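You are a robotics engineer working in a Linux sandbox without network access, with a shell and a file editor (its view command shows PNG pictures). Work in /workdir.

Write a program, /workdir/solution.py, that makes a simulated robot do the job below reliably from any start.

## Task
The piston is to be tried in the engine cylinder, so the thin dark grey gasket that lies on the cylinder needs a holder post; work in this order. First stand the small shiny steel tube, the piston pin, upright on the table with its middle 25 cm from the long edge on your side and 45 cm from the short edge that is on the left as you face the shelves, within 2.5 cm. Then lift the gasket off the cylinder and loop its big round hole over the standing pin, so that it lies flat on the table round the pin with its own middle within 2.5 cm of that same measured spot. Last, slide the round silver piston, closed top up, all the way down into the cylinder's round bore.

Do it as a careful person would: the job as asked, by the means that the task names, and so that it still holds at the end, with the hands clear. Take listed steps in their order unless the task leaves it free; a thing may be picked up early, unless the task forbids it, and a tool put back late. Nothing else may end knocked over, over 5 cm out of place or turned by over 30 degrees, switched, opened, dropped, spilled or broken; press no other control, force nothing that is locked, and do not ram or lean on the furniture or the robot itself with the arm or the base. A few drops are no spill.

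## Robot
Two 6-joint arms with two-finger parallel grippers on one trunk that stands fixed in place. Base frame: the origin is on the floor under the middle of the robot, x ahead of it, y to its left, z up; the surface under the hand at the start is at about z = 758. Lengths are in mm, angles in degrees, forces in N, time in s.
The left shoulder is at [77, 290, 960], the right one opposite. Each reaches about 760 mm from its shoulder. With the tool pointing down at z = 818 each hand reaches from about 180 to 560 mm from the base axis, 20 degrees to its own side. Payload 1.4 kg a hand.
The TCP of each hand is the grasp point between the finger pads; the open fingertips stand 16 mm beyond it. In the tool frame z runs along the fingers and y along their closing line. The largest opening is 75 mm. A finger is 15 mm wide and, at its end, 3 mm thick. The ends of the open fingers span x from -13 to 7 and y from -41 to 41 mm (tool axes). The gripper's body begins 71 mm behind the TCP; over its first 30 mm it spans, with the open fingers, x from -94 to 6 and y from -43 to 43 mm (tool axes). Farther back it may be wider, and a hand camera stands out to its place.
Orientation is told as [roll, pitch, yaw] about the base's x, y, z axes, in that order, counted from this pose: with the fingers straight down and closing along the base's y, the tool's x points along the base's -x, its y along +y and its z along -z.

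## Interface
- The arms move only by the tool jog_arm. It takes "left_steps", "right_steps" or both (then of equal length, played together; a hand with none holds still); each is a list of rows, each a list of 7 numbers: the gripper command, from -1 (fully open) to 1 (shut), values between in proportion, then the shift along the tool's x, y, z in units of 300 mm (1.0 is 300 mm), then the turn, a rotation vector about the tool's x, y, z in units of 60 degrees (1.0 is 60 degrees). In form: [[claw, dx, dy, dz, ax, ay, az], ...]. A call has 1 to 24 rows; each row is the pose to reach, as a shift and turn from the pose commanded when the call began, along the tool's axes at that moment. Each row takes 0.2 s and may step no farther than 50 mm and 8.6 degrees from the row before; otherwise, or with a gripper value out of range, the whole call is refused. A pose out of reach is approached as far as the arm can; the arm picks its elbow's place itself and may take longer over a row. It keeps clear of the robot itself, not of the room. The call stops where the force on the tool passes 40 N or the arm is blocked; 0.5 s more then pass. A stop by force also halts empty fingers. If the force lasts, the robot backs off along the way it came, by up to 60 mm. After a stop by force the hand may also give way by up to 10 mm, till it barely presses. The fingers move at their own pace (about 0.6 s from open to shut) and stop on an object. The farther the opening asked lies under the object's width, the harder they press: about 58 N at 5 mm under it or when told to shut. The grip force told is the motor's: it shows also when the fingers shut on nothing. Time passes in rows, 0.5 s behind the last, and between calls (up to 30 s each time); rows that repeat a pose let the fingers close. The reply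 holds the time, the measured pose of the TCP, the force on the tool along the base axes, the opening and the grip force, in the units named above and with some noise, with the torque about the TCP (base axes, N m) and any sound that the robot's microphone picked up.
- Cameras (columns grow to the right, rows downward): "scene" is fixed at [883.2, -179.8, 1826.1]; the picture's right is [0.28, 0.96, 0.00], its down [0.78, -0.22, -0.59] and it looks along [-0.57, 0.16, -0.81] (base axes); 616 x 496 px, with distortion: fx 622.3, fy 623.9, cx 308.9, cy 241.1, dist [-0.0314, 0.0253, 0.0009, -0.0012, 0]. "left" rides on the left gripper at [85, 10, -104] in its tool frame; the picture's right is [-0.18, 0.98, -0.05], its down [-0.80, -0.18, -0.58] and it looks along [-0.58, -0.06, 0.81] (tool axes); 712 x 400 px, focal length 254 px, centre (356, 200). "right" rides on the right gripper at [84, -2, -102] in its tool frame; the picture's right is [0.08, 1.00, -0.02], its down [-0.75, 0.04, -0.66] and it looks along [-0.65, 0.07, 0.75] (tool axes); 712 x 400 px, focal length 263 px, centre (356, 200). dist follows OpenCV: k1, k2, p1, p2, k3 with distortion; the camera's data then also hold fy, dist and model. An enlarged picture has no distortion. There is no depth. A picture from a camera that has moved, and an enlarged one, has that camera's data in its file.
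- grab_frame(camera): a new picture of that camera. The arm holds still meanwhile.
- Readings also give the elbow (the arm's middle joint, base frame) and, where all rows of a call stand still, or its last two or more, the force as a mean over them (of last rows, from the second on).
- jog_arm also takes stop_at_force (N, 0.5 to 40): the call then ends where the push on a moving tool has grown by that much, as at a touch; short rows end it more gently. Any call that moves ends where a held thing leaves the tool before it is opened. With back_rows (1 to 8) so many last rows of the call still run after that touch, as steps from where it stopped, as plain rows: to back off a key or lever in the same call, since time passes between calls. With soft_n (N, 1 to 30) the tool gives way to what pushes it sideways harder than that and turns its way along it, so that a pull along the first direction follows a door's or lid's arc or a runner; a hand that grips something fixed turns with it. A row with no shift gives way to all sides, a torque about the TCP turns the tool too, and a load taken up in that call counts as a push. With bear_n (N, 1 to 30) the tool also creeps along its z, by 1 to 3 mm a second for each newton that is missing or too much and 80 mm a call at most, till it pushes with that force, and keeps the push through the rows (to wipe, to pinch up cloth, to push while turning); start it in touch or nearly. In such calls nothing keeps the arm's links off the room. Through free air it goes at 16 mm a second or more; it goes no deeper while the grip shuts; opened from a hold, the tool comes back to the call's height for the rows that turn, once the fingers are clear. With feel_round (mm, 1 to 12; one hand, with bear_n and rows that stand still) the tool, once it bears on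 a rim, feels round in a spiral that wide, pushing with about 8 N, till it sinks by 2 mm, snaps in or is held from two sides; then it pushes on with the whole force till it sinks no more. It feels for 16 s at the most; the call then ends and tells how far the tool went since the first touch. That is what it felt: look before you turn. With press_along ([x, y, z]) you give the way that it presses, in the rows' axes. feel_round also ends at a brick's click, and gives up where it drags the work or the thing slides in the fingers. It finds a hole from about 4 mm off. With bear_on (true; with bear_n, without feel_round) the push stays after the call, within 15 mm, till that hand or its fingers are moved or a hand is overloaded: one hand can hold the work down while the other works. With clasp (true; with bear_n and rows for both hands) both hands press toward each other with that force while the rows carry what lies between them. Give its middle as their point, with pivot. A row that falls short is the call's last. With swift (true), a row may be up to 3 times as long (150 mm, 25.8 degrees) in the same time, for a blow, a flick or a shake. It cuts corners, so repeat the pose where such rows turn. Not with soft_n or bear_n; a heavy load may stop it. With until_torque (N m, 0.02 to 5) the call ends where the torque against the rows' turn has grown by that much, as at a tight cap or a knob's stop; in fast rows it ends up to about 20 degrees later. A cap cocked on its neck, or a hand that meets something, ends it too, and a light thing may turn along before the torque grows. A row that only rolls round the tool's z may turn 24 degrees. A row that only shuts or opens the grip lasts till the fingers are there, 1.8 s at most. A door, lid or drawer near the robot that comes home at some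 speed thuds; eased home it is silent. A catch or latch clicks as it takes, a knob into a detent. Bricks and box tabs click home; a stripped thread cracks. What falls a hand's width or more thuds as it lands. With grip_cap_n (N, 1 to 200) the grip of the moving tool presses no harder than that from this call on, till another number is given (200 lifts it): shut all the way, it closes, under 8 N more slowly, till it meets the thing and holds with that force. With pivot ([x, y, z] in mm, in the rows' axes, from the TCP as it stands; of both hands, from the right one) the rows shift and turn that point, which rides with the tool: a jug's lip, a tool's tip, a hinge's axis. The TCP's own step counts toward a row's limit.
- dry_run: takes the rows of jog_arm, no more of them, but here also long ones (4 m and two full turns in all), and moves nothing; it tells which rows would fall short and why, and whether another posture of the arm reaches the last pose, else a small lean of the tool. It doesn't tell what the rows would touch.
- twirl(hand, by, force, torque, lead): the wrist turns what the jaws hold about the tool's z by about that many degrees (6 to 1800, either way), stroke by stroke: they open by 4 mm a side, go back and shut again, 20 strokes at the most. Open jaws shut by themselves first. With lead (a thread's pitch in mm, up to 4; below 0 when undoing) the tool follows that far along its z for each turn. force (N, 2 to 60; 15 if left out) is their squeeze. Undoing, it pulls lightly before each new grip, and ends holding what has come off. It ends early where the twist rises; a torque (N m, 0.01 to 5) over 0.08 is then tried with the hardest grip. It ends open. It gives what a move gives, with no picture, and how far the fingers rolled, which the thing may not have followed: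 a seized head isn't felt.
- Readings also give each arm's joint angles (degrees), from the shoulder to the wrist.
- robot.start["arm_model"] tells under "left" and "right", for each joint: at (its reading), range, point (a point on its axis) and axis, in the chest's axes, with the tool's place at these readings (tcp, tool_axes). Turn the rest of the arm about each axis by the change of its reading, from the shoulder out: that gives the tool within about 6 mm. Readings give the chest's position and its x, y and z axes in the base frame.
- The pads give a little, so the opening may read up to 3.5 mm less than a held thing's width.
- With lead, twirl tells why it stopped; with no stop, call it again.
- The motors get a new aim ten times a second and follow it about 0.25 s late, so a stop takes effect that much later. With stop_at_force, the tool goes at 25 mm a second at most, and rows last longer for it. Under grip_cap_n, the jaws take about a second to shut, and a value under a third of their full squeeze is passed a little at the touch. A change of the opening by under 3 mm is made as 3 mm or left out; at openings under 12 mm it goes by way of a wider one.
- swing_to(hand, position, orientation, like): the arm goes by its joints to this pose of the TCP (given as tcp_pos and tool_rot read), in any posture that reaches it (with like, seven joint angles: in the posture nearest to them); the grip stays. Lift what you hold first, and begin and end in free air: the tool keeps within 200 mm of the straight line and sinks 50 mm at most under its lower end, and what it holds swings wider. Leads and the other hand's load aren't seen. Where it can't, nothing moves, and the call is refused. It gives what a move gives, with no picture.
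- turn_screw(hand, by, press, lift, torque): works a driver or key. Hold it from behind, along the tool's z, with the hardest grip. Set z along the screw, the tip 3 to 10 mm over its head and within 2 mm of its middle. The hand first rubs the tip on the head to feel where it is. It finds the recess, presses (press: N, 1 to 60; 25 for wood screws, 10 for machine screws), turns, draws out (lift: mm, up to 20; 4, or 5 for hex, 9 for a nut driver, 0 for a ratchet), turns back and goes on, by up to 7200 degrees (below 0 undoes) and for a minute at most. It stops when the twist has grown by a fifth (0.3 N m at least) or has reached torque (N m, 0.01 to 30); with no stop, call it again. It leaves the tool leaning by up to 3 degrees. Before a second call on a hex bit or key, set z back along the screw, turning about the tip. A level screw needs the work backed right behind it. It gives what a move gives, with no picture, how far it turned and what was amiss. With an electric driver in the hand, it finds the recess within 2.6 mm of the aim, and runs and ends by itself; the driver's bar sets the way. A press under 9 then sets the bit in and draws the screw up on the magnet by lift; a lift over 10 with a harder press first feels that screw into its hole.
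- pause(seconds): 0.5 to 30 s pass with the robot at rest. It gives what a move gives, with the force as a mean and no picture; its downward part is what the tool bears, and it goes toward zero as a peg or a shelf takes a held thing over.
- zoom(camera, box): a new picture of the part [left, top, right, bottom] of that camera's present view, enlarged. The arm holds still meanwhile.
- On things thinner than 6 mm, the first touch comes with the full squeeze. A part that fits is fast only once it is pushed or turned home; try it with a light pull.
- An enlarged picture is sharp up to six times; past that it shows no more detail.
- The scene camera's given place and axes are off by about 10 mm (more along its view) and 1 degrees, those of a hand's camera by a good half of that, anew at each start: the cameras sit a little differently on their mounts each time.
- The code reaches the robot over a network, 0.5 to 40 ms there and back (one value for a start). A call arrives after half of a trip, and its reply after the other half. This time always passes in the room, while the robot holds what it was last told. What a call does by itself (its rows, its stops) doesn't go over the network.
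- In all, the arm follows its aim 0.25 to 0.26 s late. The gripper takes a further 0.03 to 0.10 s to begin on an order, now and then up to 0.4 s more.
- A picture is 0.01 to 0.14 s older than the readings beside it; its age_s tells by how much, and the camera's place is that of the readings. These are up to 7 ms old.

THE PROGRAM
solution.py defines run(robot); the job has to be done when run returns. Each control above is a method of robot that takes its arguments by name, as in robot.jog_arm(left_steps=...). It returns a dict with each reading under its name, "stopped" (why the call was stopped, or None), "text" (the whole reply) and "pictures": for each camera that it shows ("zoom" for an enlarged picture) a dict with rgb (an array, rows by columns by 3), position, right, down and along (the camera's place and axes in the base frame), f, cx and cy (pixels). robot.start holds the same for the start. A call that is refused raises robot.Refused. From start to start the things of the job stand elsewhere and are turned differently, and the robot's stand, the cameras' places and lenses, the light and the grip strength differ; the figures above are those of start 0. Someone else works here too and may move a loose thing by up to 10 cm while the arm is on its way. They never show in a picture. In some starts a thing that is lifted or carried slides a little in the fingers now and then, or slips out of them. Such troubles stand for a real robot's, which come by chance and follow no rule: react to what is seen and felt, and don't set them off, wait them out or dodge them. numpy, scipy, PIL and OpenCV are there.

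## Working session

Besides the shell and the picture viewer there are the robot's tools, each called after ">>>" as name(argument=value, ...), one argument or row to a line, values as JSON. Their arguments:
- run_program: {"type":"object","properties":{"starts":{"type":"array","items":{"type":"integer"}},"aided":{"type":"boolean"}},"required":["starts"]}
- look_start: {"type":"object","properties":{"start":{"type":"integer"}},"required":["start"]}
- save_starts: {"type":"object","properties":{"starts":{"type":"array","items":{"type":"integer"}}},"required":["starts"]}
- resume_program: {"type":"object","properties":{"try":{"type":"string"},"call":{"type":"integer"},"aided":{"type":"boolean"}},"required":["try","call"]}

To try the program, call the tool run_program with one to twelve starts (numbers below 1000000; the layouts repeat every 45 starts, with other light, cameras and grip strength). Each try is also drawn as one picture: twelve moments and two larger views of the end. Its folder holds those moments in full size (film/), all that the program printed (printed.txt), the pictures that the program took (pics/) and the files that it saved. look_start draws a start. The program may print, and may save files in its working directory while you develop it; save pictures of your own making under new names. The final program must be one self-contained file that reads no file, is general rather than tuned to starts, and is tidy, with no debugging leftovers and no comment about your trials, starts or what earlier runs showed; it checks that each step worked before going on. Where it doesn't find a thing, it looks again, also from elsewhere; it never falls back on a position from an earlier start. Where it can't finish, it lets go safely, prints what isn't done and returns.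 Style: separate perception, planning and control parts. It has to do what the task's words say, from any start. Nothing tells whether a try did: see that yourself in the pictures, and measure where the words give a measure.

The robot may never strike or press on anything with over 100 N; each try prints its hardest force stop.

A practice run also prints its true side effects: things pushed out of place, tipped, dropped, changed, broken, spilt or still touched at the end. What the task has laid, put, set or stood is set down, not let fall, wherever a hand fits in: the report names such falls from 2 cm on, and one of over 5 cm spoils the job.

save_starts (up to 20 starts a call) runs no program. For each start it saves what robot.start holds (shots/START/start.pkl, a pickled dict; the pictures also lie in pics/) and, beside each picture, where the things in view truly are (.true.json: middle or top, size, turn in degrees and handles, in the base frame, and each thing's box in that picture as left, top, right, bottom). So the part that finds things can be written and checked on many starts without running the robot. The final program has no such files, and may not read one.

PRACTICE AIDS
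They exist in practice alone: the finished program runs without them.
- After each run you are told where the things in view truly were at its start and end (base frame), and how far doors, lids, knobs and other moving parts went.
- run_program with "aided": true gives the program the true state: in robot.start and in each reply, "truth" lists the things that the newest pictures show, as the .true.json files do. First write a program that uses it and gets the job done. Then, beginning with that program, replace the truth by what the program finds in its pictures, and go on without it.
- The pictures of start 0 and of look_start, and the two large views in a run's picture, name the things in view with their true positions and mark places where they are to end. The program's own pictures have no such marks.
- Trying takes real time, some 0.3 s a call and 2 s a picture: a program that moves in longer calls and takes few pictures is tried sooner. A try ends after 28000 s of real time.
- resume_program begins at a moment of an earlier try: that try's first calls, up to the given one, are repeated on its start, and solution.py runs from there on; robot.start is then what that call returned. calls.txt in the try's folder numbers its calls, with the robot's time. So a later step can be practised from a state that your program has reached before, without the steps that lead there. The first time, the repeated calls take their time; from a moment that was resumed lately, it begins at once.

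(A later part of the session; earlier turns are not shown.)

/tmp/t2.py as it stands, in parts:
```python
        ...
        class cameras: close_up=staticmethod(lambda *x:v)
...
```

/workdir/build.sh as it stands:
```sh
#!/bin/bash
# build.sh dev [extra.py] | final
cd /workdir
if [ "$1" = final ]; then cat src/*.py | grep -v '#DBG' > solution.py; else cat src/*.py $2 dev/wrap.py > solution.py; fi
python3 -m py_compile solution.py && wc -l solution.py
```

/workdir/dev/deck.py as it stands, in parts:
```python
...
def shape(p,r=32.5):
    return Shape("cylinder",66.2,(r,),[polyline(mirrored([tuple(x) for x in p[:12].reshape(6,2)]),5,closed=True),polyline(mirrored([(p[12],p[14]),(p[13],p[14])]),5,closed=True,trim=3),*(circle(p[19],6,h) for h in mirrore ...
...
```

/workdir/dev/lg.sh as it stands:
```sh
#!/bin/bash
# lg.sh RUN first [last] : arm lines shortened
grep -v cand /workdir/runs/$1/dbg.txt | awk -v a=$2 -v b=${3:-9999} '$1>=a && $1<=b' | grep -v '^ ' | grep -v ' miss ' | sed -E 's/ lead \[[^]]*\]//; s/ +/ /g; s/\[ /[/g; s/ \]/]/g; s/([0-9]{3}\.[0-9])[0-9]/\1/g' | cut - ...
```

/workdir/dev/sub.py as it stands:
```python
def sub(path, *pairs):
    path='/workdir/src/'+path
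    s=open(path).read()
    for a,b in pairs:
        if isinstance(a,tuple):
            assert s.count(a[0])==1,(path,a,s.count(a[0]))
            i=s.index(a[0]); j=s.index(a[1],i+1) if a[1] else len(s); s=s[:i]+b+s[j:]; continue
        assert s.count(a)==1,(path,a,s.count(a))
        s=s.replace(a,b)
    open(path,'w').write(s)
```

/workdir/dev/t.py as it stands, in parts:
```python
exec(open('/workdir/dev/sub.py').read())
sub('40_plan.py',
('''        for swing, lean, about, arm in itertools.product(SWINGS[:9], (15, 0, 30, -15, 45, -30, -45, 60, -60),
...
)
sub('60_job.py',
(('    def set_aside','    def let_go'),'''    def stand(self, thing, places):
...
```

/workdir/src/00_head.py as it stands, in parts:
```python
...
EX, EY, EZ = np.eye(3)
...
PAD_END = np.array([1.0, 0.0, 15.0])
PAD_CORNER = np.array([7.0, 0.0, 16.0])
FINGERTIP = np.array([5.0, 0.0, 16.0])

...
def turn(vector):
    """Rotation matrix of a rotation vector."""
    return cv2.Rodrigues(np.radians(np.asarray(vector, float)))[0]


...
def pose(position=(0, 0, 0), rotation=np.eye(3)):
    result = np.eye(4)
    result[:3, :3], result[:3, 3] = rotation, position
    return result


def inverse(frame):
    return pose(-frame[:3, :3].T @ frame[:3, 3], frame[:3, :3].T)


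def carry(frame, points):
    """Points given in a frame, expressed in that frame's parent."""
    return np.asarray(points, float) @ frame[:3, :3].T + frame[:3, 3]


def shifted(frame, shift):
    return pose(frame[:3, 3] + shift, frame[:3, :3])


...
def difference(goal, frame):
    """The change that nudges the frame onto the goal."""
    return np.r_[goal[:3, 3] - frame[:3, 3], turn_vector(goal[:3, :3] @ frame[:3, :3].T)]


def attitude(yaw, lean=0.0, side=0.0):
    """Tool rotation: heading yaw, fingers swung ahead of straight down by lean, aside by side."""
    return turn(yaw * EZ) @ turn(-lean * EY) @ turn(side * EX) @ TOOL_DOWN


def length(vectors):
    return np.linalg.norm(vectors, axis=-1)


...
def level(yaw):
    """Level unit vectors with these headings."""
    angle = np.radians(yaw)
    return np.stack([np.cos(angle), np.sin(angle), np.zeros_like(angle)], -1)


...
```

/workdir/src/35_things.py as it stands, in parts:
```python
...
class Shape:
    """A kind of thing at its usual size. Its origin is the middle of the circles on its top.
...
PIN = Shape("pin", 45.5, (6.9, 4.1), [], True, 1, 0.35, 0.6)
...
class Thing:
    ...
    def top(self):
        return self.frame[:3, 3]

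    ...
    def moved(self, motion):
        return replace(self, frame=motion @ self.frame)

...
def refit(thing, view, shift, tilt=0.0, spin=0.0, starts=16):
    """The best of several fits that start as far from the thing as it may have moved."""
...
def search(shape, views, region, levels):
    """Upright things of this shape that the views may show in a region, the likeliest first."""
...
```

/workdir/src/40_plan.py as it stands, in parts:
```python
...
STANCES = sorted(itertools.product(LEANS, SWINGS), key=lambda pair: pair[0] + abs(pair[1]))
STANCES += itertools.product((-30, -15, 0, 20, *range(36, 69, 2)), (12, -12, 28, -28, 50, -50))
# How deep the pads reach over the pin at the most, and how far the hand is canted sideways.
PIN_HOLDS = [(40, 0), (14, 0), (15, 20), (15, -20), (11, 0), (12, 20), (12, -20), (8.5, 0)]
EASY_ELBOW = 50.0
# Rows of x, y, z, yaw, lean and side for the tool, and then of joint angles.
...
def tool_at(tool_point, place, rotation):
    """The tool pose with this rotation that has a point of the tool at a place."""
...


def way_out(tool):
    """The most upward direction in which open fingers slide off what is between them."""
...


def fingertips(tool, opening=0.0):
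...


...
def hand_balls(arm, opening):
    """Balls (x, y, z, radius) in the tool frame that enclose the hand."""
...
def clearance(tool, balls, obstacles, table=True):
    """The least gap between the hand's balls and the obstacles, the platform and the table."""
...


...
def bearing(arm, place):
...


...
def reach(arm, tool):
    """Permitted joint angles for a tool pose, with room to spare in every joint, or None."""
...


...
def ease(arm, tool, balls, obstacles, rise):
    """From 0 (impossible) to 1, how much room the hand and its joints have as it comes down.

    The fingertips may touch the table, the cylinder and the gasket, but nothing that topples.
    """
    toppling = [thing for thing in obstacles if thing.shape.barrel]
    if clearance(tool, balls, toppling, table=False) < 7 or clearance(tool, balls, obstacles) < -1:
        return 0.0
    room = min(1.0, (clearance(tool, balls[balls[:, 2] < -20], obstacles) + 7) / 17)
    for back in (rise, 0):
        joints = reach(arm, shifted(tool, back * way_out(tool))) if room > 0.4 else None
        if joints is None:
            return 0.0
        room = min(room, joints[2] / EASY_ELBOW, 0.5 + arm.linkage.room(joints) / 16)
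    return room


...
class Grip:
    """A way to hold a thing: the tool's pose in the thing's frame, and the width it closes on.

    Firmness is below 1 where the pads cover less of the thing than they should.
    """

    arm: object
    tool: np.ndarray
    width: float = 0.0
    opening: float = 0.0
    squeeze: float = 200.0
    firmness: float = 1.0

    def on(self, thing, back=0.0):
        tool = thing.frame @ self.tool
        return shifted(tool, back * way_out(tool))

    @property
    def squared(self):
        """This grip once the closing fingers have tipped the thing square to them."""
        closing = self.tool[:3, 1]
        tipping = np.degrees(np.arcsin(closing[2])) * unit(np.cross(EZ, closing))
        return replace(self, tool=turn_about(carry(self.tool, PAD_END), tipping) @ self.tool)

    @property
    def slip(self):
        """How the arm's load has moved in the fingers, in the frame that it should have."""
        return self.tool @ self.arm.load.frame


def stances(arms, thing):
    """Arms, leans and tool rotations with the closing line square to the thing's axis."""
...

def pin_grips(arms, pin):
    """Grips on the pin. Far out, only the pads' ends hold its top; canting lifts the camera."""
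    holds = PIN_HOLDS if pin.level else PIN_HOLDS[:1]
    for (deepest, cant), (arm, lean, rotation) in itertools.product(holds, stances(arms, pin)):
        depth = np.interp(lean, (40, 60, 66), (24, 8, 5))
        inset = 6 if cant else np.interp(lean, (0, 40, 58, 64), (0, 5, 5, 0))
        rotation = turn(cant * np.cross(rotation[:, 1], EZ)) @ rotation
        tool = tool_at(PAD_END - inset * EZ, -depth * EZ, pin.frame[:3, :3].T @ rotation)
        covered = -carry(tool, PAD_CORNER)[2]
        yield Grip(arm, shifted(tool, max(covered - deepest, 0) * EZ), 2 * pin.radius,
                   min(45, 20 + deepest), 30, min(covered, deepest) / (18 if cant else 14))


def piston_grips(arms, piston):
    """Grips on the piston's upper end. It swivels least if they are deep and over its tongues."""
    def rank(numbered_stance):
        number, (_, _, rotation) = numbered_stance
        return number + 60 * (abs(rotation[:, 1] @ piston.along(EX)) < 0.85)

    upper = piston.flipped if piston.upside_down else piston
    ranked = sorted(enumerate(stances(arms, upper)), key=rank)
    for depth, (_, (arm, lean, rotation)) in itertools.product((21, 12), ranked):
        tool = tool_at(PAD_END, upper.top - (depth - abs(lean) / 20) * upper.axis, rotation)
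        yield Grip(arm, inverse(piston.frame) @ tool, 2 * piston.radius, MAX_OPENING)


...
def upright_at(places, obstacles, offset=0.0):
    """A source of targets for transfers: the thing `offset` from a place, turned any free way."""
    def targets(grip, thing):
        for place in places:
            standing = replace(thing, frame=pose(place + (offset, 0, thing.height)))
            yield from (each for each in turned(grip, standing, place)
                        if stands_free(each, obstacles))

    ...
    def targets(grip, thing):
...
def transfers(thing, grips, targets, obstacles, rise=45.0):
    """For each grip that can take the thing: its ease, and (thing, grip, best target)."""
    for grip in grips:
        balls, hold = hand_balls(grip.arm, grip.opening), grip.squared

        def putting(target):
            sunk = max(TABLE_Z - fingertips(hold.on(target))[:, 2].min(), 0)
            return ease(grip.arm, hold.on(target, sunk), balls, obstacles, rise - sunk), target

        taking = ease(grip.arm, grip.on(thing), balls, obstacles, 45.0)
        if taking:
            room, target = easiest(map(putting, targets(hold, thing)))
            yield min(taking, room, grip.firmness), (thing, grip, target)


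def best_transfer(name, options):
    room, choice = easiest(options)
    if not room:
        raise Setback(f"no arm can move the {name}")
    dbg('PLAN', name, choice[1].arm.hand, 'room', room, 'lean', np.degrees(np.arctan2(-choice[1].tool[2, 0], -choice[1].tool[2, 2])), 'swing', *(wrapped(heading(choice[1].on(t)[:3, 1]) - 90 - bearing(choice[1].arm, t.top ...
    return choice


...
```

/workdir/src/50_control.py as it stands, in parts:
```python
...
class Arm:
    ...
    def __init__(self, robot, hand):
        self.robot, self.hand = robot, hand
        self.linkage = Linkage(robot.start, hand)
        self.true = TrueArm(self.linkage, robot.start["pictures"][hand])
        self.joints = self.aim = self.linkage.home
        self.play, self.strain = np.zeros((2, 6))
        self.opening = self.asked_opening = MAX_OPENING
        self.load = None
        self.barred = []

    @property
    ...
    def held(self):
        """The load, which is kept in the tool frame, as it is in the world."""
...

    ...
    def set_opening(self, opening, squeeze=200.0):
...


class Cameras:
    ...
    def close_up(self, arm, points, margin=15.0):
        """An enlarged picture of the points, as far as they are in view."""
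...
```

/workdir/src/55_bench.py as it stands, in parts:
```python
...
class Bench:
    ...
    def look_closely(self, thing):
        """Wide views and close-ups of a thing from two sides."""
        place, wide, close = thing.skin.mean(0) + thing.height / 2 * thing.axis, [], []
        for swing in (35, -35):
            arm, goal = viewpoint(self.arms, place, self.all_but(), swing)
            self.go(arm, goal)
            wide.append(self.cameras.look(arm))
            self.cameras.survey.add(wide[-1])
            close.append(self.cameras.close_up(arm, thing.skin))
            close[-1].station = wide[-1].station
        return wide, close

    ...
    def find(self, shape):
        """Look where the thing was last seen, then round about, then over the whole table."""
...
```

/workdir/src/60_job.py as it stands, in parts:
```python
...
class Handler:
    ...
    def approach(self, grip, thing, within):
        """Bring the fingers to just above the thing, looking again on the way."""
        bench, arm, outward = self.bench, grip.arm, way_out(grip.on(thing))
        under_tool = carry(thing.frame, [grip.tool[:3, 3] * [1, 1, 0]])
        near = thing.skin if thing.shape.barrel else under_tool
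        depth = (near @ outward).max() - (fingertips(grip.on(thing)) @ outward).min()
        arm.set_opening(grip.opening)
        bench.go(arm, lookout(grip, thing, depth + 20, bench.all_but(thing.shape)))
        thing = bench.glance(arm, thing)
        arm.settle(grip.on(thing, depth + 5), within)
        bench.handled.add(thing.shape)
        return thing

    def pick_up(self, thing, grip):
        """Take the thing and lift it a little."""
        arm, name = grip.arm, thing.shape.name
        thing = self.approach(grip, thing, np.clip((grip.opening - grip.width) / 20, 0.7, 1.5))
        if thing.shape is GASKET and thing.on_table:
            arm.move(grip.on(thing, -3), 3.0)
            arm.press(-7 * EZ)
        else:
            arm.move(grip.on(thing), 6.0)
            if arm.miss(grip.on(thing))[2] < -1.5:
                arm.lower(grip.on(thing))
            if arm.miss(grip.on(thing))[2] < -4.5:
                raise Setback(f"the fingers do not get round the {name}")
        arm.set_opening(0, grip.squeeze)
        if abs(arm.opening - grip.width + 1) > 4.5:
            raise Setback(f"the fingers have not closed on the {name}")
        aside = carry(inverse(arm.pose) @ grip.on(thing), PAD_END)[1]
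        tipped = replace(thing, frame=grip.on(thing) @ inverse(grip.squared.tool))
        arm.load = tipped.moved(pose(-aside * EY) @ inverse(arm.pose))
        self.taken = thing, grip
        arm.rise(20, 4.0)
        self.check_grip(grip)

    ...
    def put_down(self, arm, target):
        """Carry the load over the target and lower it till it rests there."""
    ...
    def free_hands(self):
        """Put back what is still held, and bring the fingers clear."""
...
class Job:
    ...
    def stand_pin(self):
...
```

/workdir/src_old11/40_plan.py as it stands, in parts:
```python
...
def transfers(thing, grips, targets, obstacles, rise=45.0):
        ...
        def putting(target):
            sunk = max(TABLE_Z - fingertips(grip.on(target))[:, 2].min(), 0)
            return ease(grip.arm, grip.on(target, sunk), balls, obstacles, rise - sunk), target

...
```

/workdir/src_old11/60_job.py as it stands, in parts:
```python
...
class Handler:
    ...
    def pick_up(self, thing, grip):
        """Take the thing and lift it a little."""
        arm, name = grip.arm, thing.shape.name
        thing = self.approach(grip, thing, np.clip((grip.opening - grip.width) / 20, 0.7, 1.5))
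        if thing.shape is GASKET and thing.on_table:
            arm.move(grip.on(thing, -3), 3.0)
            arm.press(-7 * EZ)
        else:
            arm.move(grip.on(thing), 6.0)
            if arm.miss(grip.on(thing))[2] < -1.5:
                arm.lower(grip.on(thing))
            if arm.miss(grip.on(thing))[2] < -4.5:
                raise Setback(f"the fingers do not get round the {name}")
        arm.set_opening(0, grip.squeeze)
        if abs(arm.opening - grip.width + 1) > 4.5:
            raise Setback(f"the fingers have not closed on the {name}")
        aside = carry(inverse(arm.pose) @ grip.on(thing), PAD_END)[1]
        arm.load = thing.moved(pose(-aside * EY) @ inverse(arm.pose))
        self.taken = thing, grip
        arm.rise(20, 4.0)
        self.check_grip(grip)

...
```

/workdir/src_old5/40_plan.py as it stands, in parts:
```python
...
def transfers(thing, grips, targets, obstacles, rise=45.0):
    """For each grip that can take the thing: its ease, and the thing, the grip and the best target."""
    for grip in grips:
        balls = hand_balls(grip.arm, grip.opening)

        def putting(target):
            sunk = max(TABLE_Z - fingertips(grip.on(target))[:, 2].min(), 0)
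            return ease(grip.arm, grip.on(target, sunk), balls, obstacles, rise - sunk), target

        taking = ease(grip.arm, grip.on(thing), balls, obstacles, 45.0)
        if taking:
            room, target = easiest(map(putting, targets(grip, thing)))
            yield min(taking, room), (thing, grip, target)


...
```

```bash
cd /workdir && cat > dev/cant.sh <<'X'
#!/bin/bash
python3 dev/resume.py 056_start35 49 'arm = bench.arms[1]
    def trial(cant, swing, lean, covered, err=0, inset=6, squeeze=30):
        pin = bench.things[PIN]; yaw = bearing(arm, pin.top) + swing
        tool = tool_at(PAD_END - inset * EZ, pin.top, turn(cant * level(yaw)) @ attitude(yaw, lean)); tool[2, 3] += pin.top[2] - covered - carry(tool, PAD_CORNER)[2]
        grip = Grip(arm, inverse(pin.frame) @ shifted(tool, err * level(yaw)), 2 * pin.radius, 34, squeeze)
        try:
            handler.pick_up(pin, grip)
            view = bench.cameras.close_up(arm, arm.held.skin)
            und = Shape.underside
            flanks = Shape.flanks; Shape.flanks = lambda s, e, p: flanks(s, e, p) + und(s, e)[1:2]
            h = refit(arm.held, view, (6, 6, 6), tilt=20, starts=80); Shape.flanks = flanks
            R = np.c_[np.cross(arm.pose[:3, 1], arm.held.axis), arm.pose[:3, 1], arm.held.axis]
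            print("TRIAL", cant, swing, lean, covered, err, inset, "w", arm.opening, "top", ((h.top - arm.held.top) @ R).round(1), "foot", ((h.foot - arm.held.foot) @ R).round(1), "tilt", (57 * h.axis @ R)[:2].round(), round(h.support, 2), end=" ")
            handler.put_down(arm, next(upright_at([bench.spot], [])(grip.squared, pin)))
        except Setback as s: print("TRIAL", cant, swing, lean, covered, err, inset, s, end=" "); handler.free_hands()
        pin = bench.find(PIN); print("now", pin and ((pin.foot - bench.spot).round(), round(pin.tilt)))
        for _ in range(4):
            if pin and pin.on_table: break
            try: job.stand_pin()
            except Setback as s: print(s); handler.free_hands()
            pin = bench.find(PIN)
    for a in '"$1"': trial(*a)
'
X
chmod +x dev/cant.sh; dev/cant.sh '[(c, s, l, 14, e) for c, s, l in ((-30, 28, 33), (-30, 32, 58), (-40, 44, 50)) for e in (0, 3, -3)]'
```

```text
2681 solution.py
```

>>> resume_program(
  try="056_start35",
  call=49,
)

```text
start 35: the program ran to its end; ended at 962 s after 413 calls; force stops 0; side effects: none; picture: runs/063_start35/film.png
truly, at the start (base frame, mm): wrist pin middle [478.0, 117.0, 778.0], turned 85.0 degrees; folding table top top [582.0, -355.0, 754.0], turned -95.0 degrees; steel head gasket middle [352.0, -163.0, 829.0], turned -95.0 degrees; piston middle [205.0, -111.0, 775.0], turned 25.0 degrees; engine cylinder middle [353.0, -152.0, 791.0], turned -95.0 degrees; cylinder stud middle [595.0, 440.0, 758.0], turned -92.0 degrees; cylinder stud middle [598.0, 478.0, 758.0], turned -96.0 degrees; cylinder stud middle [602.0, 457.0, 758.0], turned -94.0 degrees; cylinder stud middle [606.0, 496.0, 758.0], turned -98.0 degrees; short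 socket middle [505.0, -512.0, 768.0], turned -54.0 degrees; head nut middle [600.0, -70.0, 758.0], turned -126.0 degrees; parts cleaner can middle [611.0, -482.0, 844.0], turned -20.0 degrees; head nut middle [575.0, -24.0, 758.0], turned -55.0 degrees; steel rule middle [513.0, -532.0, 755.0], turned 177.0 degrees; spark plug middle [661.0, 263.0, 837.0], turned -7.0 degrees; head nut middle [625.0, -28.0, 758.0], turned -13.0 degrees
truly, at the end (base frame, mm): wrist pin middle [420.0, 123.0, 778.0], turned -41.0 degrees; folding table top top [582.0, -355.0, 754.0], turned -95.0 degrees; steel head gasket middle [352.0, -163.0, 829.0], turned -95.0 degrees; piston middle [205.0, -111.0, 775.0], turned 25.0 degrees; head nut middle [575.0, -24.0, 758.0], turned -55.0 degrees; head nut middle [624.0, 15.0, 758.0], turned -91.0 degrees; head nut middle [625.0, -28.0, 758.0], turned -13.0 degrees; head nut middle [600.0, -70.0, 758.0], turned -126.0 degrees; spark plug middle [661.0, 263.0, 837.0], turned -7.0 degrees; engine cylinder middle [353.0, -152.0, 791.0], turned -95.0 degrees; cylinder head middle [678.0, 260.0, 791.0], turned -7.0 degrees; nut dish middle [749.0, 92.0, 774.0], turned -47.0 degrees; short socket middle [505.0, -512.0, 768.0], turned -54.0 degrees; can lid middle [611.0, -482.0, 936.0], turned -20.0 degrees; steel rule middle [513.0, -532.0, 755.0], turned 177.0 degrees; cylinder stud middle [595.0, 440.0, 758.0], turned -92.0 degrees
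truly, parts that move: small torque wrench setting grip turns from 0 (shut) to 270 (open) degrees: 0 at the start, 0 to 0 on the way, 0 at the end
TRIAL -30 28 33 14 0 6 w 13.2 top [-1.7 -2.5 -3.9] foot [ 9.  -3.8 -2.7] tilt [-13.   2.] 0.97 now (array([14., 10.,  0.]), 0)
TRIAL -30 28 33 14 3 6 w 12.8 top [ 1.1 -2.4 -3.4] foot [ 1.2 -3.6 -3.3] tilt [-0.  1.] 1.0 now (array([ 6.,  4., -0.]), 0)
TRIAL -30 28 33 14 -3 6 w 12.8 top [ 2.7 -2.4 -2.8] foot [ 3.4 -0.6 -2.8] tilt [-1. -2.] 1.0 now (array([5., 7., 2.]), 0)
TRIAL -30 32 58 14 0 6 the right arm stopped (stopped in row 1 (right hand): the held thing left the tool; the commanded pose is now the measured one) now (array([63., 26.,  8.]), 93)
TRIAL -30 32 58 14 3 6 the fingers have not closed on the pin now (array([ 51., -17.,  11.]), 93)
TRIAL -30 32 58 14 -3 6 the fingers have not closed on the pin now (array([21., 17., 11.]), 91)
TRIAL -40 44 50 14 0 6 the fingers have not closed on the pin now (array([16., -1.,  5.]), 85)
TRIAL -40 44 50 14 3 6 w 12.8 top [-5.5 -2.3 -6.4] foot [-7.7  0.4 -6.3] tilt [ 3. -4.] 1.0 now (array([-2., -0., -1.]), 0)
TRIAL -40 44 50 14 -3 6 the fingers have not closed on the pin now (array([-5., 16., 11.]), 90)
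```

```bash
cd /workdir && dev/cant.sh '[(0, s, l, c, e, i) for s, l, c, i in ((-20, 46, 11, 5), (-12, 64, 11, 0), (-20, 46, 8.5, 5), (-12, 64, 8.5, 3)) for e in (0, 3, -3)]'
```

```text
2681 solution.py
```

>>> resume_program(
  try="056_start35",
  call=49,
)

```text
start 35: the program ran to its end; ended at 939 s after 425 calls; force stops 0; side effects: none; picture: runs/064_start35/film.png
truly, at the start (base frame, mm): wrist pin middle [478.0, 117.0, 778.0], turned 85.0 degrees; folding table top top [582.0, -355.0, 754.0], turned -95.0 degrees; steel head gasket middle [352.0, -163.0, 829.0], turned -95.0 degrees; piston middle [205.0, -111.0, 775.0], turned 25.0 degrees; engine cylinder middle [353.0, -152.0, 791.0], turned -95.0 degrees; cylinder stud middle [595.0, 440.0, 758.0], turned -92.0 degrees; cylinder stud middle [598.0, 478.0, 758.0], turned -96.0 degrees; cylinder stud middle [602.0, 457.0, 758.0], turned -94.0 degrees; cylinder stud middle [606.0, 496.0, 758.0], turned -98.0 degrees; short socket middle [505.0, -512.0, 768.0], turned -54.0 degrees; head nut middle [600.0, -70.0, 758.0], turned -126.0 degrees; parts cleaner can middle [611.0, -482.0, 844.0], turned -20.0 degrees; head nut middle [575.0, -24.0, 758.0], turned -55.0 degrees; steel rule middle [513.0, -532.0, 755.0], turned 177.0 degrees; spark plug middle [661.0, 263.0, 837.0], turned -7.0 degrees; head nut middle [625.0, -28.0, 758.0], turned -13.0 degrees
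truly, at the end (base frame, mm): wrist pin middle [418.0, 121.0, 778.0], turned -94.0 degrees; folding table top top [582.0, -355.0, 754.0], turned -95.0 degrees; steel head gasket middle [352.0, -163.0, 829.0], turned -95.0 degrees; piston middle [205.0, -111.0, 775.0], turned 25.0 degrees; head nut middle [575.0, -24.0, 758.0], turned -55.0 degrees; head nut middle [624.0, 15.0, 758.0], turned -91.0 degrees; head nut middle [625.0, -28.0, 758.0], turned -13.0 degrees; head nut middle [600.0, -70.0, 758.0], turned -126.0 degrees; spark plug middle [661.0, 263.0, 837.0], turned -7.0 degrees; engine cylinder middle [353.0, -152.0, 791.0], turned -95.0 degrees; cylinder head middle [678.0, 260.0, 791.0], turned -7.0 degrees; nut dish middle [749.0, 92.0, 774.0], turned -47.0 degrees; short socket middle [505.0, -512.0, 768.0], turned -54.0 degrees; steel rule middle [513.0, -532.0, 755.0], turned 177.0 degrees; can lid middle [611.0, -482.0, 936.0], turned -20.0 degrees; cylinder stud middle [595.0, 440.0, 758.0], turned -92.0 degrees
truly, parts that move: small torque wrench setting grip turns from 0 (shut) to 270 (open) degrees: 0 at the start, 0 to 0 on the way, 0 at the end
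TRIAL 0 -20 46 11 0 5 w 13.2 top [-3.4  0.2 -0.1] foot [-3.  -0.3 -0.1] tilt [-1.  1.] 1.0 now (array([4., 5., 0.]), 0)
TRIAL 0 -20 46 11 3 5 w 13.0 top [-0.5 -0.2  0.3] foot [ 1.3 -0.5  0.3] tilt [-2.  0.] 1.0 now (array([ 5.,  4., -5.]), 0)
TRIAL 0 -20 46 11 -3 5 w 13.2 top [-0.7 -0.2  0.5] foot [1.1 0.2 0.6] tilt [-2. -0.] 0.72 now (array([ 4.,  2., -7.]), 1)
TRIAL 0 -12 64 11 0 0 the fingers have not closed on the pin now (array([-2., -1., -3.]), 0)
TRIAL 0 -12 64 11 3 0 w 12.8 top [-0.6  0.6  0.9] foot [ 0.3 -0.6  0.9] tilt [-1.  1.] 0.98 now (array([ 1.,  1., -0.]), 0)
TRIAL 0 -12 64 11 -3 0 w 12.6 top [1.7 0.2 0.2] foot [ 1.7 -1.1  0.2] tilt [-0.  1.] 1.0 now (array([ 3., -1., -4.]), 0)
TRIAL 0 -20 46 8.5 0 5 w 13.2 top [-2.6 -0.2  1. ] foot [1.7 0.8 1.2] tilt [-5. -1.] 0.76 now (array([ 1.,  4., -1.]), 0)
TRIAL 0 -20 46 8.5 3 5 w 12.8 top [-1.1 -0.1 -0.3] foot [-0.4 -1.  -0.3] tilt [-1.  1.] 0.72 now (array([ 3.,  1., -5.]), 0)
TRIAL 0 -20 46 8.5 -3 5 w 13.2 top [-1.7 -0.4 -0.2] foot [ 1.1 -1.5 -0.1] tilt [-3.  1.] 0.75 now (array([ 3.,  3., -0.]), 0)
TRIAL 0 -12 64 8.5 0 3 w 12.8 top [2.5 0.6 0.4] foot [3.2 0.5 0.4] tilt [-1.  0.] 0.98 now (array([ 3.,  1., -6.]), 0)
TRIAL 0 -12 64 8.5 3 3 w 13.2 top [ 3.6  0.3 -2.9] foot [ 4.5 -1.2 -2.9] tilt [-1.  2.] 1.0 now (array([ 4.,  4., -0.]), 0)
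TRIAL 0 -12 64 8.5 -3 3 w 12.6 top [ 3.5  0.5 -0.1] foot [ 4.1 -1.6 -0. ] tilt [-1.  2.] 0.98 now (array([ 2.,  2., -6.]), 0)
```

```bash
cd /workdir && grep -n "GLANCE\|MEASURE" runs/064_start35/dbg.txt | cut -c1-120 | head -26; n=$(grep "w 0.0" runs/064_start35/dbg.txt | head -1 | cut -d' ' -f1); dev/lg.sh 064_start35 $((n-10)) $((n+1))
```

```text
6:6 GLANCE pin [474.38 111.87 807.74] [-2.34 -1.18 -1.05] 0.04 1.0
27:28 MEASURE pin [419.55 118.98 809.22] [3.56 4.82 2.84] 24.62 1.02 0.96 0.73 tilted 0.62 0.94
33:34 GLANCE pin [417.02 118.21 808.08] [-2.53 -0.76 -1.13] 24.64 1.0
62:62 MEASURE pin [421.17 117.77 804.42] [ 5.18  3.61 -4.8 ] 44.58 1.02 0.94 0.63 tilted 0.97 0.94
68:68 GLANCE pin [418.97 117.09 807.43] [-2.2  -0.68  3.01] 44.6 0.98
94:95 MEASURE pin [417.42 115.32 809.13] [ 1.44  1.16 -0.09] 64.75 1.02 0.61 0.55 tilted 1.02 0.9
98:98 GLANCE pin [422.75 115.35 803.52] [2.77 0.16 1.01] 65.33 0.87
120:121 MEASURE pin [412.93 115.76 811.61] [-3.05  1.6   2.39] 64.36 1.02 0.97 0.62 tilted 1.18 0.94
126:127 GLANCE pin [408.86 113.39 807.94] [-4.07 -2.37 -3.67] 65.19 0.9
140:142 MEASURE pin [413.73 113.55 806.52] [ 4.87  0.16 -2.69] 65.19 1.02 0.95 0.55 tilted 0.88 0.95
146:148 GLANCE pin [415.24 115.33 805.7 ] [ 1.51  1.77 -0.82] 65.49 0.94
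172:175 MEASURE pin [416.58 114.73 808.76] [ 0.59  0.58 -0.46] 77.05 1.02 0.95 0.82 tilted 0.85 0.94
178:181 GLANCE pin [417.16 115.15 806.39] [ 0.58  0.42 -2.37] 77.88 0.96
204:207 MEASURE pin [419.45 112.85 805.29] [ 3.47 -1.31 -3.93] 89.06 1.02 0.96 0.7 tilted 0.96 0.92
210:213 GLANCE pin [416.58 112.15 807.29] [-2.87 -0.69  2.  ] 89.07 1.0
240:241 MEASURE pin [416.68 118.58 808.69] [ 0.7   4.42 -0.52] 109.43 1.02 0.97 0.79 tilted 0.79 0.97
246:247 GLANCE pin [416.   117.04 808.15] [-0.69 -1.54 -0.55] 109.45 1.0
269:271 MEASURE pin [418.89 115.58 804.01] [ 2.9   1.43 -5.21] 129.18 1.02 0.91 0.85 tilted 0.66 0.93
275:277 GLANCE pin [416.71 116.41 807.66] [-2.18  0.82  3.65] 129.2 0.98
298:302 MEASURE pin [418.51 116.71 808.73] [ 2.52  2.56 -0.48] 149.32 1.02 0.94 0.8 tilted 0.82 0.96
304:308 GLANCE pin [417.36 116.23 806.21] [-1.15 -0.48 -2.52] 150.31 0.96
337:338 MEASURE pin [418.55 115.17 803.19] [ 2.57  1.01 -6.02] 161.35 1.02 0.89 0.81 tilted 0.83 0.9
341:341 GLANCE pin [420.86 115.61 803.53] [2.31 0.44 0.34] 162.17 0.92
362:363 MEASURE pin [414.22 116.58 810.39] [-1.76  2.42  1.17] 161.06 1.02 0.96 0.56 tilted 1.4 0.94
368:369 GLANCE pin [411.67 112.99 809.05] [-2.55 -3.59 -1.34] 160.17 0.86
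394:396 MEASURE pin [419.65 118.62 809.1 ] [ 3.67  4.46 -0.12] 172.78 1.02 0.95 0.61 tilted 1.07 0.93
121 MEASURE pin [412.9 115.7 811.6] [-3.05 1.6 2.39] 64.36 1.02 0.97 0.62 tilted 1.18 0.94
122 r 346.4 [229.8 -479.2 1003.7] F [0.7 0.5 -0.6] w 33.8 0.0 
123 l 351.8 [230.9 478.9 1003.0] F [-1.6 -2.6 -1.3] w 38.8 0.0 
124 l 352.6 [230.9 478.9 1003.0] F [-1.8 -1.5 -2.6] w 38.8 0.1 
125 r 358.0 [509.3 -254.1 891.9] F [-3.5 -0.2 0.7] w 33.8 0.1 
126 r 362.8 [412.5 114.1 836.7] F [0.7 1. 1.8] w 33.8 0.0 
127 GLANCE pin [408.8 113.3 807.9] [-4.07 -2.37 -3.67] 65.19 0.9
128 r 364.8 [409.8 112.8 818.3] F [0.3 1.3 1.4] w 33.8 0.0 
129 r 365.7 [409.0 113.4 817.3] F [-1.4 -2.7 0.4] w 33.8 0.2 
130 r 367.3 [408.9 111.7 802.2] F [1.3 0.4 1.8] w 33.8 0.1 
131 r 369.6 [408.9 111.7 802.2] F [-0.3 0.3 1.8] w 0.0 43.0 
132 r 371.2 [409.6 112.5 803.3] F [-0.5 0.3 1.] w 0.0 42.7 
```

```bash
cd /workdir && cat > /tmp/e4.py <<'E'
exec(open('/workdir/dev/sub.py').read())
sub('40_plan.py',
(("STANCES += ","EASY_ELBOW = 50.0"),'''STANCES += itertools.product((0, -15, 20, -30, *range(36, 69, 2)),
                             (10, -10, 16, -16, 23, -23, 30, -30, 50, -50))
'''),
(("    @property\n    def squared","    @property\n    def slip"),""),
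(("def pin_grips","def piston_grips"),'''def pin_grips(arms, pin):
    """Grips on the pin. Far out or behind something, the pads cover only a little of its top."""
    covers = (40, 14, 11, 8.5, 6.5, 5) if pin.level else (40,)
    for cover, (arm, lean, rotation) in itertools.product(covers, stances(arms, pin)):
        inset = np.interp(lean, (0, 40, 58, 64), (0, 5, 5, 0))
        pad_below = np.interp(lean, (0, 45, 61, 64), (1, 8.5, 7, 2.3))
        depth = min(np.interp(lean, (40, 60, 66), (24, 8, 5)), cover - pad_below)
        tool = tool_at(PAD_END - inset * EZ, pin.top - depth * pin.axis, rotation)
        yield Grip(arm, inverse(pin.frame) @ tool, 2 * pin.radius, min(22 + cover, 45), 30,
                   firmness=cover / 16)


'''),
("        balls, hold = hand_balls(grip.arm, grip.opening), grip.squared\n","        balls = hand_balls(grip.arm, grip.opening)\n"),
("fingertips(hold.on(target))","fingertips(grip.on(target))"),("hold.on(target, sunk)","grip.on(target, sunk)"),("targets(hold, thing)","targets(grip, thing)"),
(", 'cant', np.degrees(np.arcsin(choice[1].tool[2, 1]))",""))
sub('60_job.py',("        tipped = replace(thing, frame=grip.on(thing) @ inverse(grip.squared.tool))\n        arm.load = tipped.moved(","        arm.load = thing.moved("))
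sub('00_head.py',("PAD_CORNER = np.array([7.0, 0.0, 16.0])\n",""))
E
python3 /tmp/e4.py; for n in "40 85 130 175" "41 86 131 176"; do python3 dev/plan.py $n > /tmp/pl_${n// /_}.txt 2>&1 & done; wait; cat /tmp/pl_*.txt | sed -E 's/\|.*\|//'; rm /tmp/pl_*
```

```text
40   pin right room 0.51 lean 46.0 swing -23.0 0.0 firm 0.53  depth 20 41s
85   pin left room 0.57 lean 64.0 swing -10.0 0.0 firm 0.88  depth 19 42s
130   pin left room 0.46 lean 66.0 swing -10.0 0.0 firm 2.5  depth 19 41s
175   pin right room 0.44 lean 46.0 swing -23.0 0.0 firm 0.53  depth 19 42s
41   pin right room 0.61 lean 64.0 swing -10.0 0.0 firm 2.5  depth 20 72s
86   pin right room 0.66 lean 64.0 swing -10.0 0.0 firm 2.5  depth 20 73s
131   pin right room 0.46 lean 66.0 swing -10.0 0.0 firm 2.5  depth 20 71s
176   pin right room 0.61 lean 64.0 swing -10.0 0.0 firm 2.5  depth 20 70s
```

```bash
cd /workdir && cat > /tmp/e5.py <<'E'
exec(open('/workdir/dev/sub.py').read())
sub('40_plan.py',
(("    toppling = [thing","        if joints is None:\n            return 0.0"),'''    toppling = [thing for thing in obstacles if thing.shape.barrel]
    tips = balls[:, 2] >= -20
    if (clearance(tool, balls, toppling, table=False) < 7
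            or clearance(tool, balls[tips], obstacles) < -1):
        return 0.0
    room = min(1.0, (clearance(tool, balls[~tips], obstacles) + 7) / 17)
    for back in (rise, 0):
        joints = reach(arm, shifted(tool, back * way_out(tool))) if room > 0.25 else None
'''),
('''    """For each grip that can take the thing: its ease, and (thing, grip, best target)."""
''','''    """For each grip that can take the thing: its ease, and (thing, grip, best target).

    A grip counts for less once it has been tried in vain more than once.
    """
'''),
('''            yield min(taking, room, grip.firmness), (thing, grip, target)''',
'''            tries = sum(length(difference(grip.on(thing), tool)) < 15 for tool in grip.arm.tried)
            yield min(taking, room, grip.firmness) / max(tries, 1), (thing, grip, target)'''))
sub('50_control.py',("        self.barred = []\n","        self.barred, self.tried = [], []\n"))
sub('60_job.py',("        arm.set_opening(grip.opening)\n","        arm.tried.append(grip.on(thing))\n        arm.set_opening(grip.opening)\n"))
sub('55_bench.py',('''from two sides."""''','''from two sides, which change with each search."""'''),
("        for swing in (35, -35):\n","        for swing in (35, 55, 20)[(self.tours - 1) % 3] * np.array([1, -1]):\n"))
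E
python3 /tmp/e5.py; ./build.sh dev; cat build.sh
```

```text
2637 solution.py
#!/bin/bash
# build.sh dev [extra.py] | final
cd /workdir
if [ "$1" = final ]; then cat src/*.py | grep -v '#DBG' > solution.py; else cat src/*.py $2 dev/wrap.py > solution.py; fi
python3 -m py_compile solution.py && wc -l solution.py
```

>>> run_program(
  starts=[35,40,41,80,85,86,130,131],
  aided=true,
)

```text
start 35: the program ran to its end; ended at 992 s after 479 calls; force stops 0; side effects: none; picture: runs/065_start35/film.png
truly, at the start (base frame, mm): wrist pin middle [478.0, 117.0, 778.0], turned 85.0 degrees; folding table top top [582.0, -355.0, 754.0], turned -95.0 degrees; steel head gasket middle [352.0, -163.0, 829.0], turned -95.0 degrees; piston middle [205.0, -111.0, 775.0], turned 25.0 degrees; engine cylinder middle [353.0, -152.0, 791.0], turned -95.0 degrees; cylinder stud middle [595.0, 440.0, 758.0], turned -92.0 degrees; cylinder stud middle [598.0, 478.0, 758.0], turned -96.0 degrees; cylinder stud middle [602.0, 457.0, 758.0], turned -94.0 degrees; cylinder stud middle [606.0, 496.0, 758.0], turned -98.0 degrees; short socket middle [505.0, -512.0, 768.0], turned -54.0 degrees; head nut middle [600.0, -70.0, 758.0], turned -126.0 degrees; parts cleaner can middle [611.0, -482.0, 844.0], turned -20.0 degrees; head nut middle [575.0, -24.0, 758.0], turned -55.0 degrees; steel rule middle [513.0, -532.0, 755.0], turned 177.0 degrees; spark plug middle [661.0, 263.0, 837.0], turned -7.0 degrees; head nut middle [625.0, -28.0, 758.0], turned -13.0 degrees
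truly, at the end (base frame, mm): wrist pin middle [414.0, 118.0, 778.0], turned 81.0 degrees; folding table top top [582.0, -355.0, 754.0], turned -95.0 degrees; steel head gasket middle [412.0, 113.0, 754.0], turned -117.0 degrees; piston middle [357.0, -142.0, 775.0], turned 98.0 degrees; cylinder bore top [357.0, -142.0, 754.0], turned -113.0 degrees; short socket middle [505.0, -512.0, 768.0], turned -54.0 degrees; can lid middle [611.0, -482.0, 936.0], turned -20.0 degrees; steel rule middle [513.0, -532.0, 755.0], turned 177.0 degrees; engine cylinder middle [356.0, -146.0, 791.0], turned -101.0 degrees; small torque wrench setting grip middle [440.0, -730.0, 770.0], turned to 0.0 degrees (shut 0.0, open 270.0); small ratchet middle [552.0, -577.0, 763.0], turned -166.0 degrees; parts cleaner can middle [611.0, -482.0, 844.0], turned -20.0 degrees; taper punch middle [546.0, -657.0, 761.0], turned 111.0 degrees; cylinder stud middle [595.0, 440.0, 758.0], turned -92.0 degrees
truly, parts that move: small torque wrench setting grip turns from 0 (shut) to 270 (open) degrees: 0 at the start, 0 to 0 on the way, 0 at the end
Setback: the piston has slid in the fingers.
Setback: the piston has slid in the fingers.
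Setback: the piston has slid in the fingers.
Setback: the piston has slid in the fingers.
Setback: the piston is not where it was.
Setback: the piston is not where it was.
The job is done.

start 40: the program ran to its end; ended at 462 s after 206 calls; force stops 0; side effects: none; picture: runs/065_start40/film.png
truly, at the start (base frame, mm): wrist pin middle [687.0, -102.0, 781.0], turned 129.0 degrees; steel head gasket middle [591.0, -171.0, 830.0], turned -93.0 degrees; piston middle [476.0, -272.0, 778.0], turned 163.0 degrees; engine cylinder middle [591.0, -159.0, 794.0], turned -93.0 degrees; short socket middle [582.0, -447.0, 772.0], turned -138.0 degrees; can lid middle [695.0, -470.0, 941.0], turned -18.0 degrees
truly, at the end (base frame, mm): wrist pin middle [476.0, 125.0, 781.0], turned -173.0 degrees; folding table top top [661.0, -344.0, 758.0], turned -93.0 degrees; steel head gasket middle [476.0, 121.0, 759.0], turned -44.0 degrees; piston middle [591.0, -155.0, 778.0], turned 170.0 degrees; cylinder bore top [591.0, -155.0, 759.0], turned -107.0 degrees; short socket middle [582.0, -447.0, 772.0], turned -138.0 degrees; steel rule middle [580.0, -545.0, 759.0], turned -160.0 degrees
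truly, parts that move: small torque wrench setting grip turns from 0 (shut) to 270 (open) degrees: 0 at the start, 0 to 0 on the way, 0 at the end
The job is done.

start 41: the program ran to its end; ended at 522 s after 234 calls; force stops 0; side effects: none; picture: runs/065_start41/film.png
truly, at the start (base frame, mm): wrist pin middle [764.0, -98.0, 787.0], turned -176.0 degrees; folding table top top [599.0, -402.0, 765.0], turned -96.0 degrees; steel head gasket middle [565.0, -228.0, 840.0], turned -96.0 degrees; piston middle [376.0, -235.0, 786.0], turned 18.0 degrees; engine cylinder middle [567.0, -216.0, 802.0], turned -96.0 degrees; short socket middle [497.0, -540.0, 779.0], turned -88.0 degrees; can lid middle [625.0, -530.0, 947.0], turned -21.0 degrees; parts cleaner can middle [625.0, -530.0, 855.0], turned -21.0 degrees
truly, at the end (base frame, mm): 
Setback: the piston is not where it was.
The job is done.

start 80: the program ran to its end; ended at 406 s after 193 calls; force stops 0; side effects: none; picture: runs/065_start80/film.png
truly, at the start (base frame, mm): wrist pin middle [478.0, 117.0, 778.0], turned 85.0 degrees; folding table top top [582.0, -355.0, 754.0], turned -95.0 degrees; steel head gasket middle [352.0, -163.0, 829.0], turned -95.0 degrees; piston middle [205.0, -111.0, 775.0], turned 25.0 degrees; engine cylinder middle [353.0, -152.0, 791.0], turned -95.0 degrees; cylinder stud middle [595.0, 440.0, 758.0], turned -92.0 degrees; cylinder stud middle [598.0, 478.0, 758.0], turned -96.0 degrees; cylinder stud middle [602.0, 457.0, 758.0], turned -94.0 degrees; cylinder stud middle [606.0, 496.0, 758.0], turned -98.0 degrees; spark plug middle [661.0, 263.0, 837.0], turned -7.0 degrees; short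 socket middle [505.0, -512.0, 768.0], turned -54.0 degrees; parts cleaner can middle [611.0, -482.0, 844.0], turned -20.0 degrees; steel rule middle [513.0, -532.0, 755.0], turned 177.0 degrees; cylinder head middle [678.0, 260.0, 791.0], turned -7.0 degrees
truly, at the end (base frame, mm): wrist pin middle [415.0, 120.0, 778.0], turned 81.0 degrees; folding table top top [582.0, -355.0, 754.0], turned -95.0 degrees; steel head gasket middle [412.0, 115.0, 754.0], turned -117.0 degrees; piston middle [351.0, -149.0, 775.0], turned 41.0 degrees; cylinder bore top [351.0, -149.0, 754.0], turned -103.0 degrees; short socket middle [505.0, -512.0, 768.0], turned -54.0 degrees; can lid middle [611.0, -482.0, 936.0], turned -20.0 degrees; steel rule middle [513.0, -532.0, 755.0], turned 177.0 degrees; engine cylinder middle [351.0, -153.0, 791.0], turned -91.0 degrees; small torque wrench setting grip middle [440.0, -730.0, 770.0], turned to 0.0 degrees (shut 0.0, open 270.0); small ratchet middle [552.0, -577.0, 763.0], turned -166.0 degrees; parts cleaner can middle [611.0, -482.0, 844.0], turned -20.0 degrees; taper punch middle [546.0, -657.0, 761.0], turned 111.0 degrees
truly, parts that move: small torque wrench setting grip turns from 0 (shut) to 270 (open) degrees: 0 at the start, 0 to 0 on the way, 0 at the end
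The job is done.

start 85: the program ran to its end; ended at 458 s after 206 calls; force stops 0; side effects: none; picture: runs/065_start85/film.png
truly, at the start (base frame, mm): wrist pin middle [687.0, -102.0, 781.0], turned 129.0 degrees; folding table top top [661.0, -344.0, 758.0], turned -93.0 degrees; steel head gasket middle [591.0, -171.0, 830.0], turned -93.0 degrees; piston middle [476.0, -272.0, 778.0], turned 163.0 degrees; engine cylinder middle [591.0, -159.0, 794.0], turned -93.0 degrees; short socket middle [582.0, -447.0, 772.0], turned -138.0 degrees; can lid middle [695.0, -470.0, 941.0], turned -18.0 degrees; parts cleaner can middle [695.0, -470.0, 848.0], turned -18.0 degrees
truly, at the end (base frame, mm): wrist pin middle [477.0, 124.0, 781.0], turned -180.0 degrees; folding table top top [661.0, -344.0, 758.0], turned -93.0 degrees; steel head gasket middle [480.0, 123.0, 759.0], turned -45.0 degrees; piston middle [588.0, -156.0, 778.0], turned 171.0 degrees; short socket middle [582.0, -447.0, 772.0], turned -138.0 degrees; steel rule middle [580.0, -545.0, 759.0], turned -160.0 degrees
truly, parts that move: small torque wrench setting grip turns from 0 (shut) to 270 (open) degrees: 0 at the start, 0 to 0 on the way, 0 at the end
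The job is done.

start 86: the program ran to its end; ended at 651 s after 299 calls; force stops 0; side effects: none; picture: runs/065_start86/film.png
truly, at the start (base frame, mm): wrist pin middle [764.0, -98.0, 787.0], turned -176.0 degrees; folding table top top [599.0, -402.0, 765.0], turned -96.0 degrees; steel head gasket middle [565.0, -228.0, 840.0], turned -96.0 degrees; piston middle [376.0, -236.0, 786.0], turned 18.0 degrees; engine cylinder middle [567.0, -216.0, 802.0], turned -96.0 degrees; short socket middle [497.0, -540.0, 779.0], turned -88.0 degrees; can lid middle [625.0, -530.0, 947.0], turned -21.0 degrees
truly, at the end (base frame, mm): 
Setback: the piston is not where it was.
The job is done.

start 130: the program ran to its end; ended at 443 s after 201 calls; force stops 0; side effects: none; picture: runs/065_start130/film.png
truly, at the start (base frame, mm): wrist pin middle [687.0, -101.0, 781.0], turned 129.0 degrees; folding table top top [661.0, -344.0, 758.0], turned -93.0 degrees; steel head gasket middle [591.0, -171.0, 830.0], turned -93.0 degrees; piston middle [476.0, -272.0, 778.0], turned 163.0 degrees; engine cylinder middle [591.0, -159.0, 794.0], turned -93.0 degrees; short socket middle [582.0, -447.0, 772.0], turned -138.0 degrees; can lid middle [695.0, -470.0, 941.0], turned -18.0 degrees
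truly, at the end (base frame, mm): wrist pin middle [477.0, 124.0, 781.0], turned 178.0 degrees; folding table top top [661.0, -344.0, 758.0], turned -93.0 degrees; steel head gasket middle [481.0, 121.0, 759.0], turned -45.0 degrees; piston middle [591.0, -157.0, 778.0], turned 171.0 degrees; cylinder bore top [591.0, -158.0, 759.0], turned -108.0 degrees; short socket middle [582.0, -447.0, 772.0], turned -138.0 degrees; steel rule middle [580.0, -545.0, 759.0], turned -160.0 degrees
truly, parts that move: small torque wrench setting grip turns from 0 (shut) to 270 (open) degrees: 0 at the start, 0 to 0 on the way, 0 at the end
The job is done.

start 131: the program ran to its end; ended at 447 s after 198 calls; force stops 0; side effects: none; picture: runs/065_start131/film.png
truly, at the start (base frame, mm): wrist pin middle [764.0, -98.0, 787.0], turned -176.0 degrees; folding table top top [599.0, -402.0, 765.0], turned -96.0 degrees; steel head gasket middle [565.0, -228.0, 840.0], turned -96.0 degrees; piston middle [376.0, -235.0, 786.0], turned 18.0 degrees; engine cylinder middle [567.0, -216.0, 802.0], turned -96.0 degrees; short socket middle [497.0, -540.0, 779.0], turned -88.0 degrees; can lid middle [625.0, -530.0, 947.0], turned -21.0 degrees; parts cleaner can middle [625.0, -530.0, 855.0], turned -21.0 degrees
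truly, at the end (base frame, mm): 
The job is done.
```

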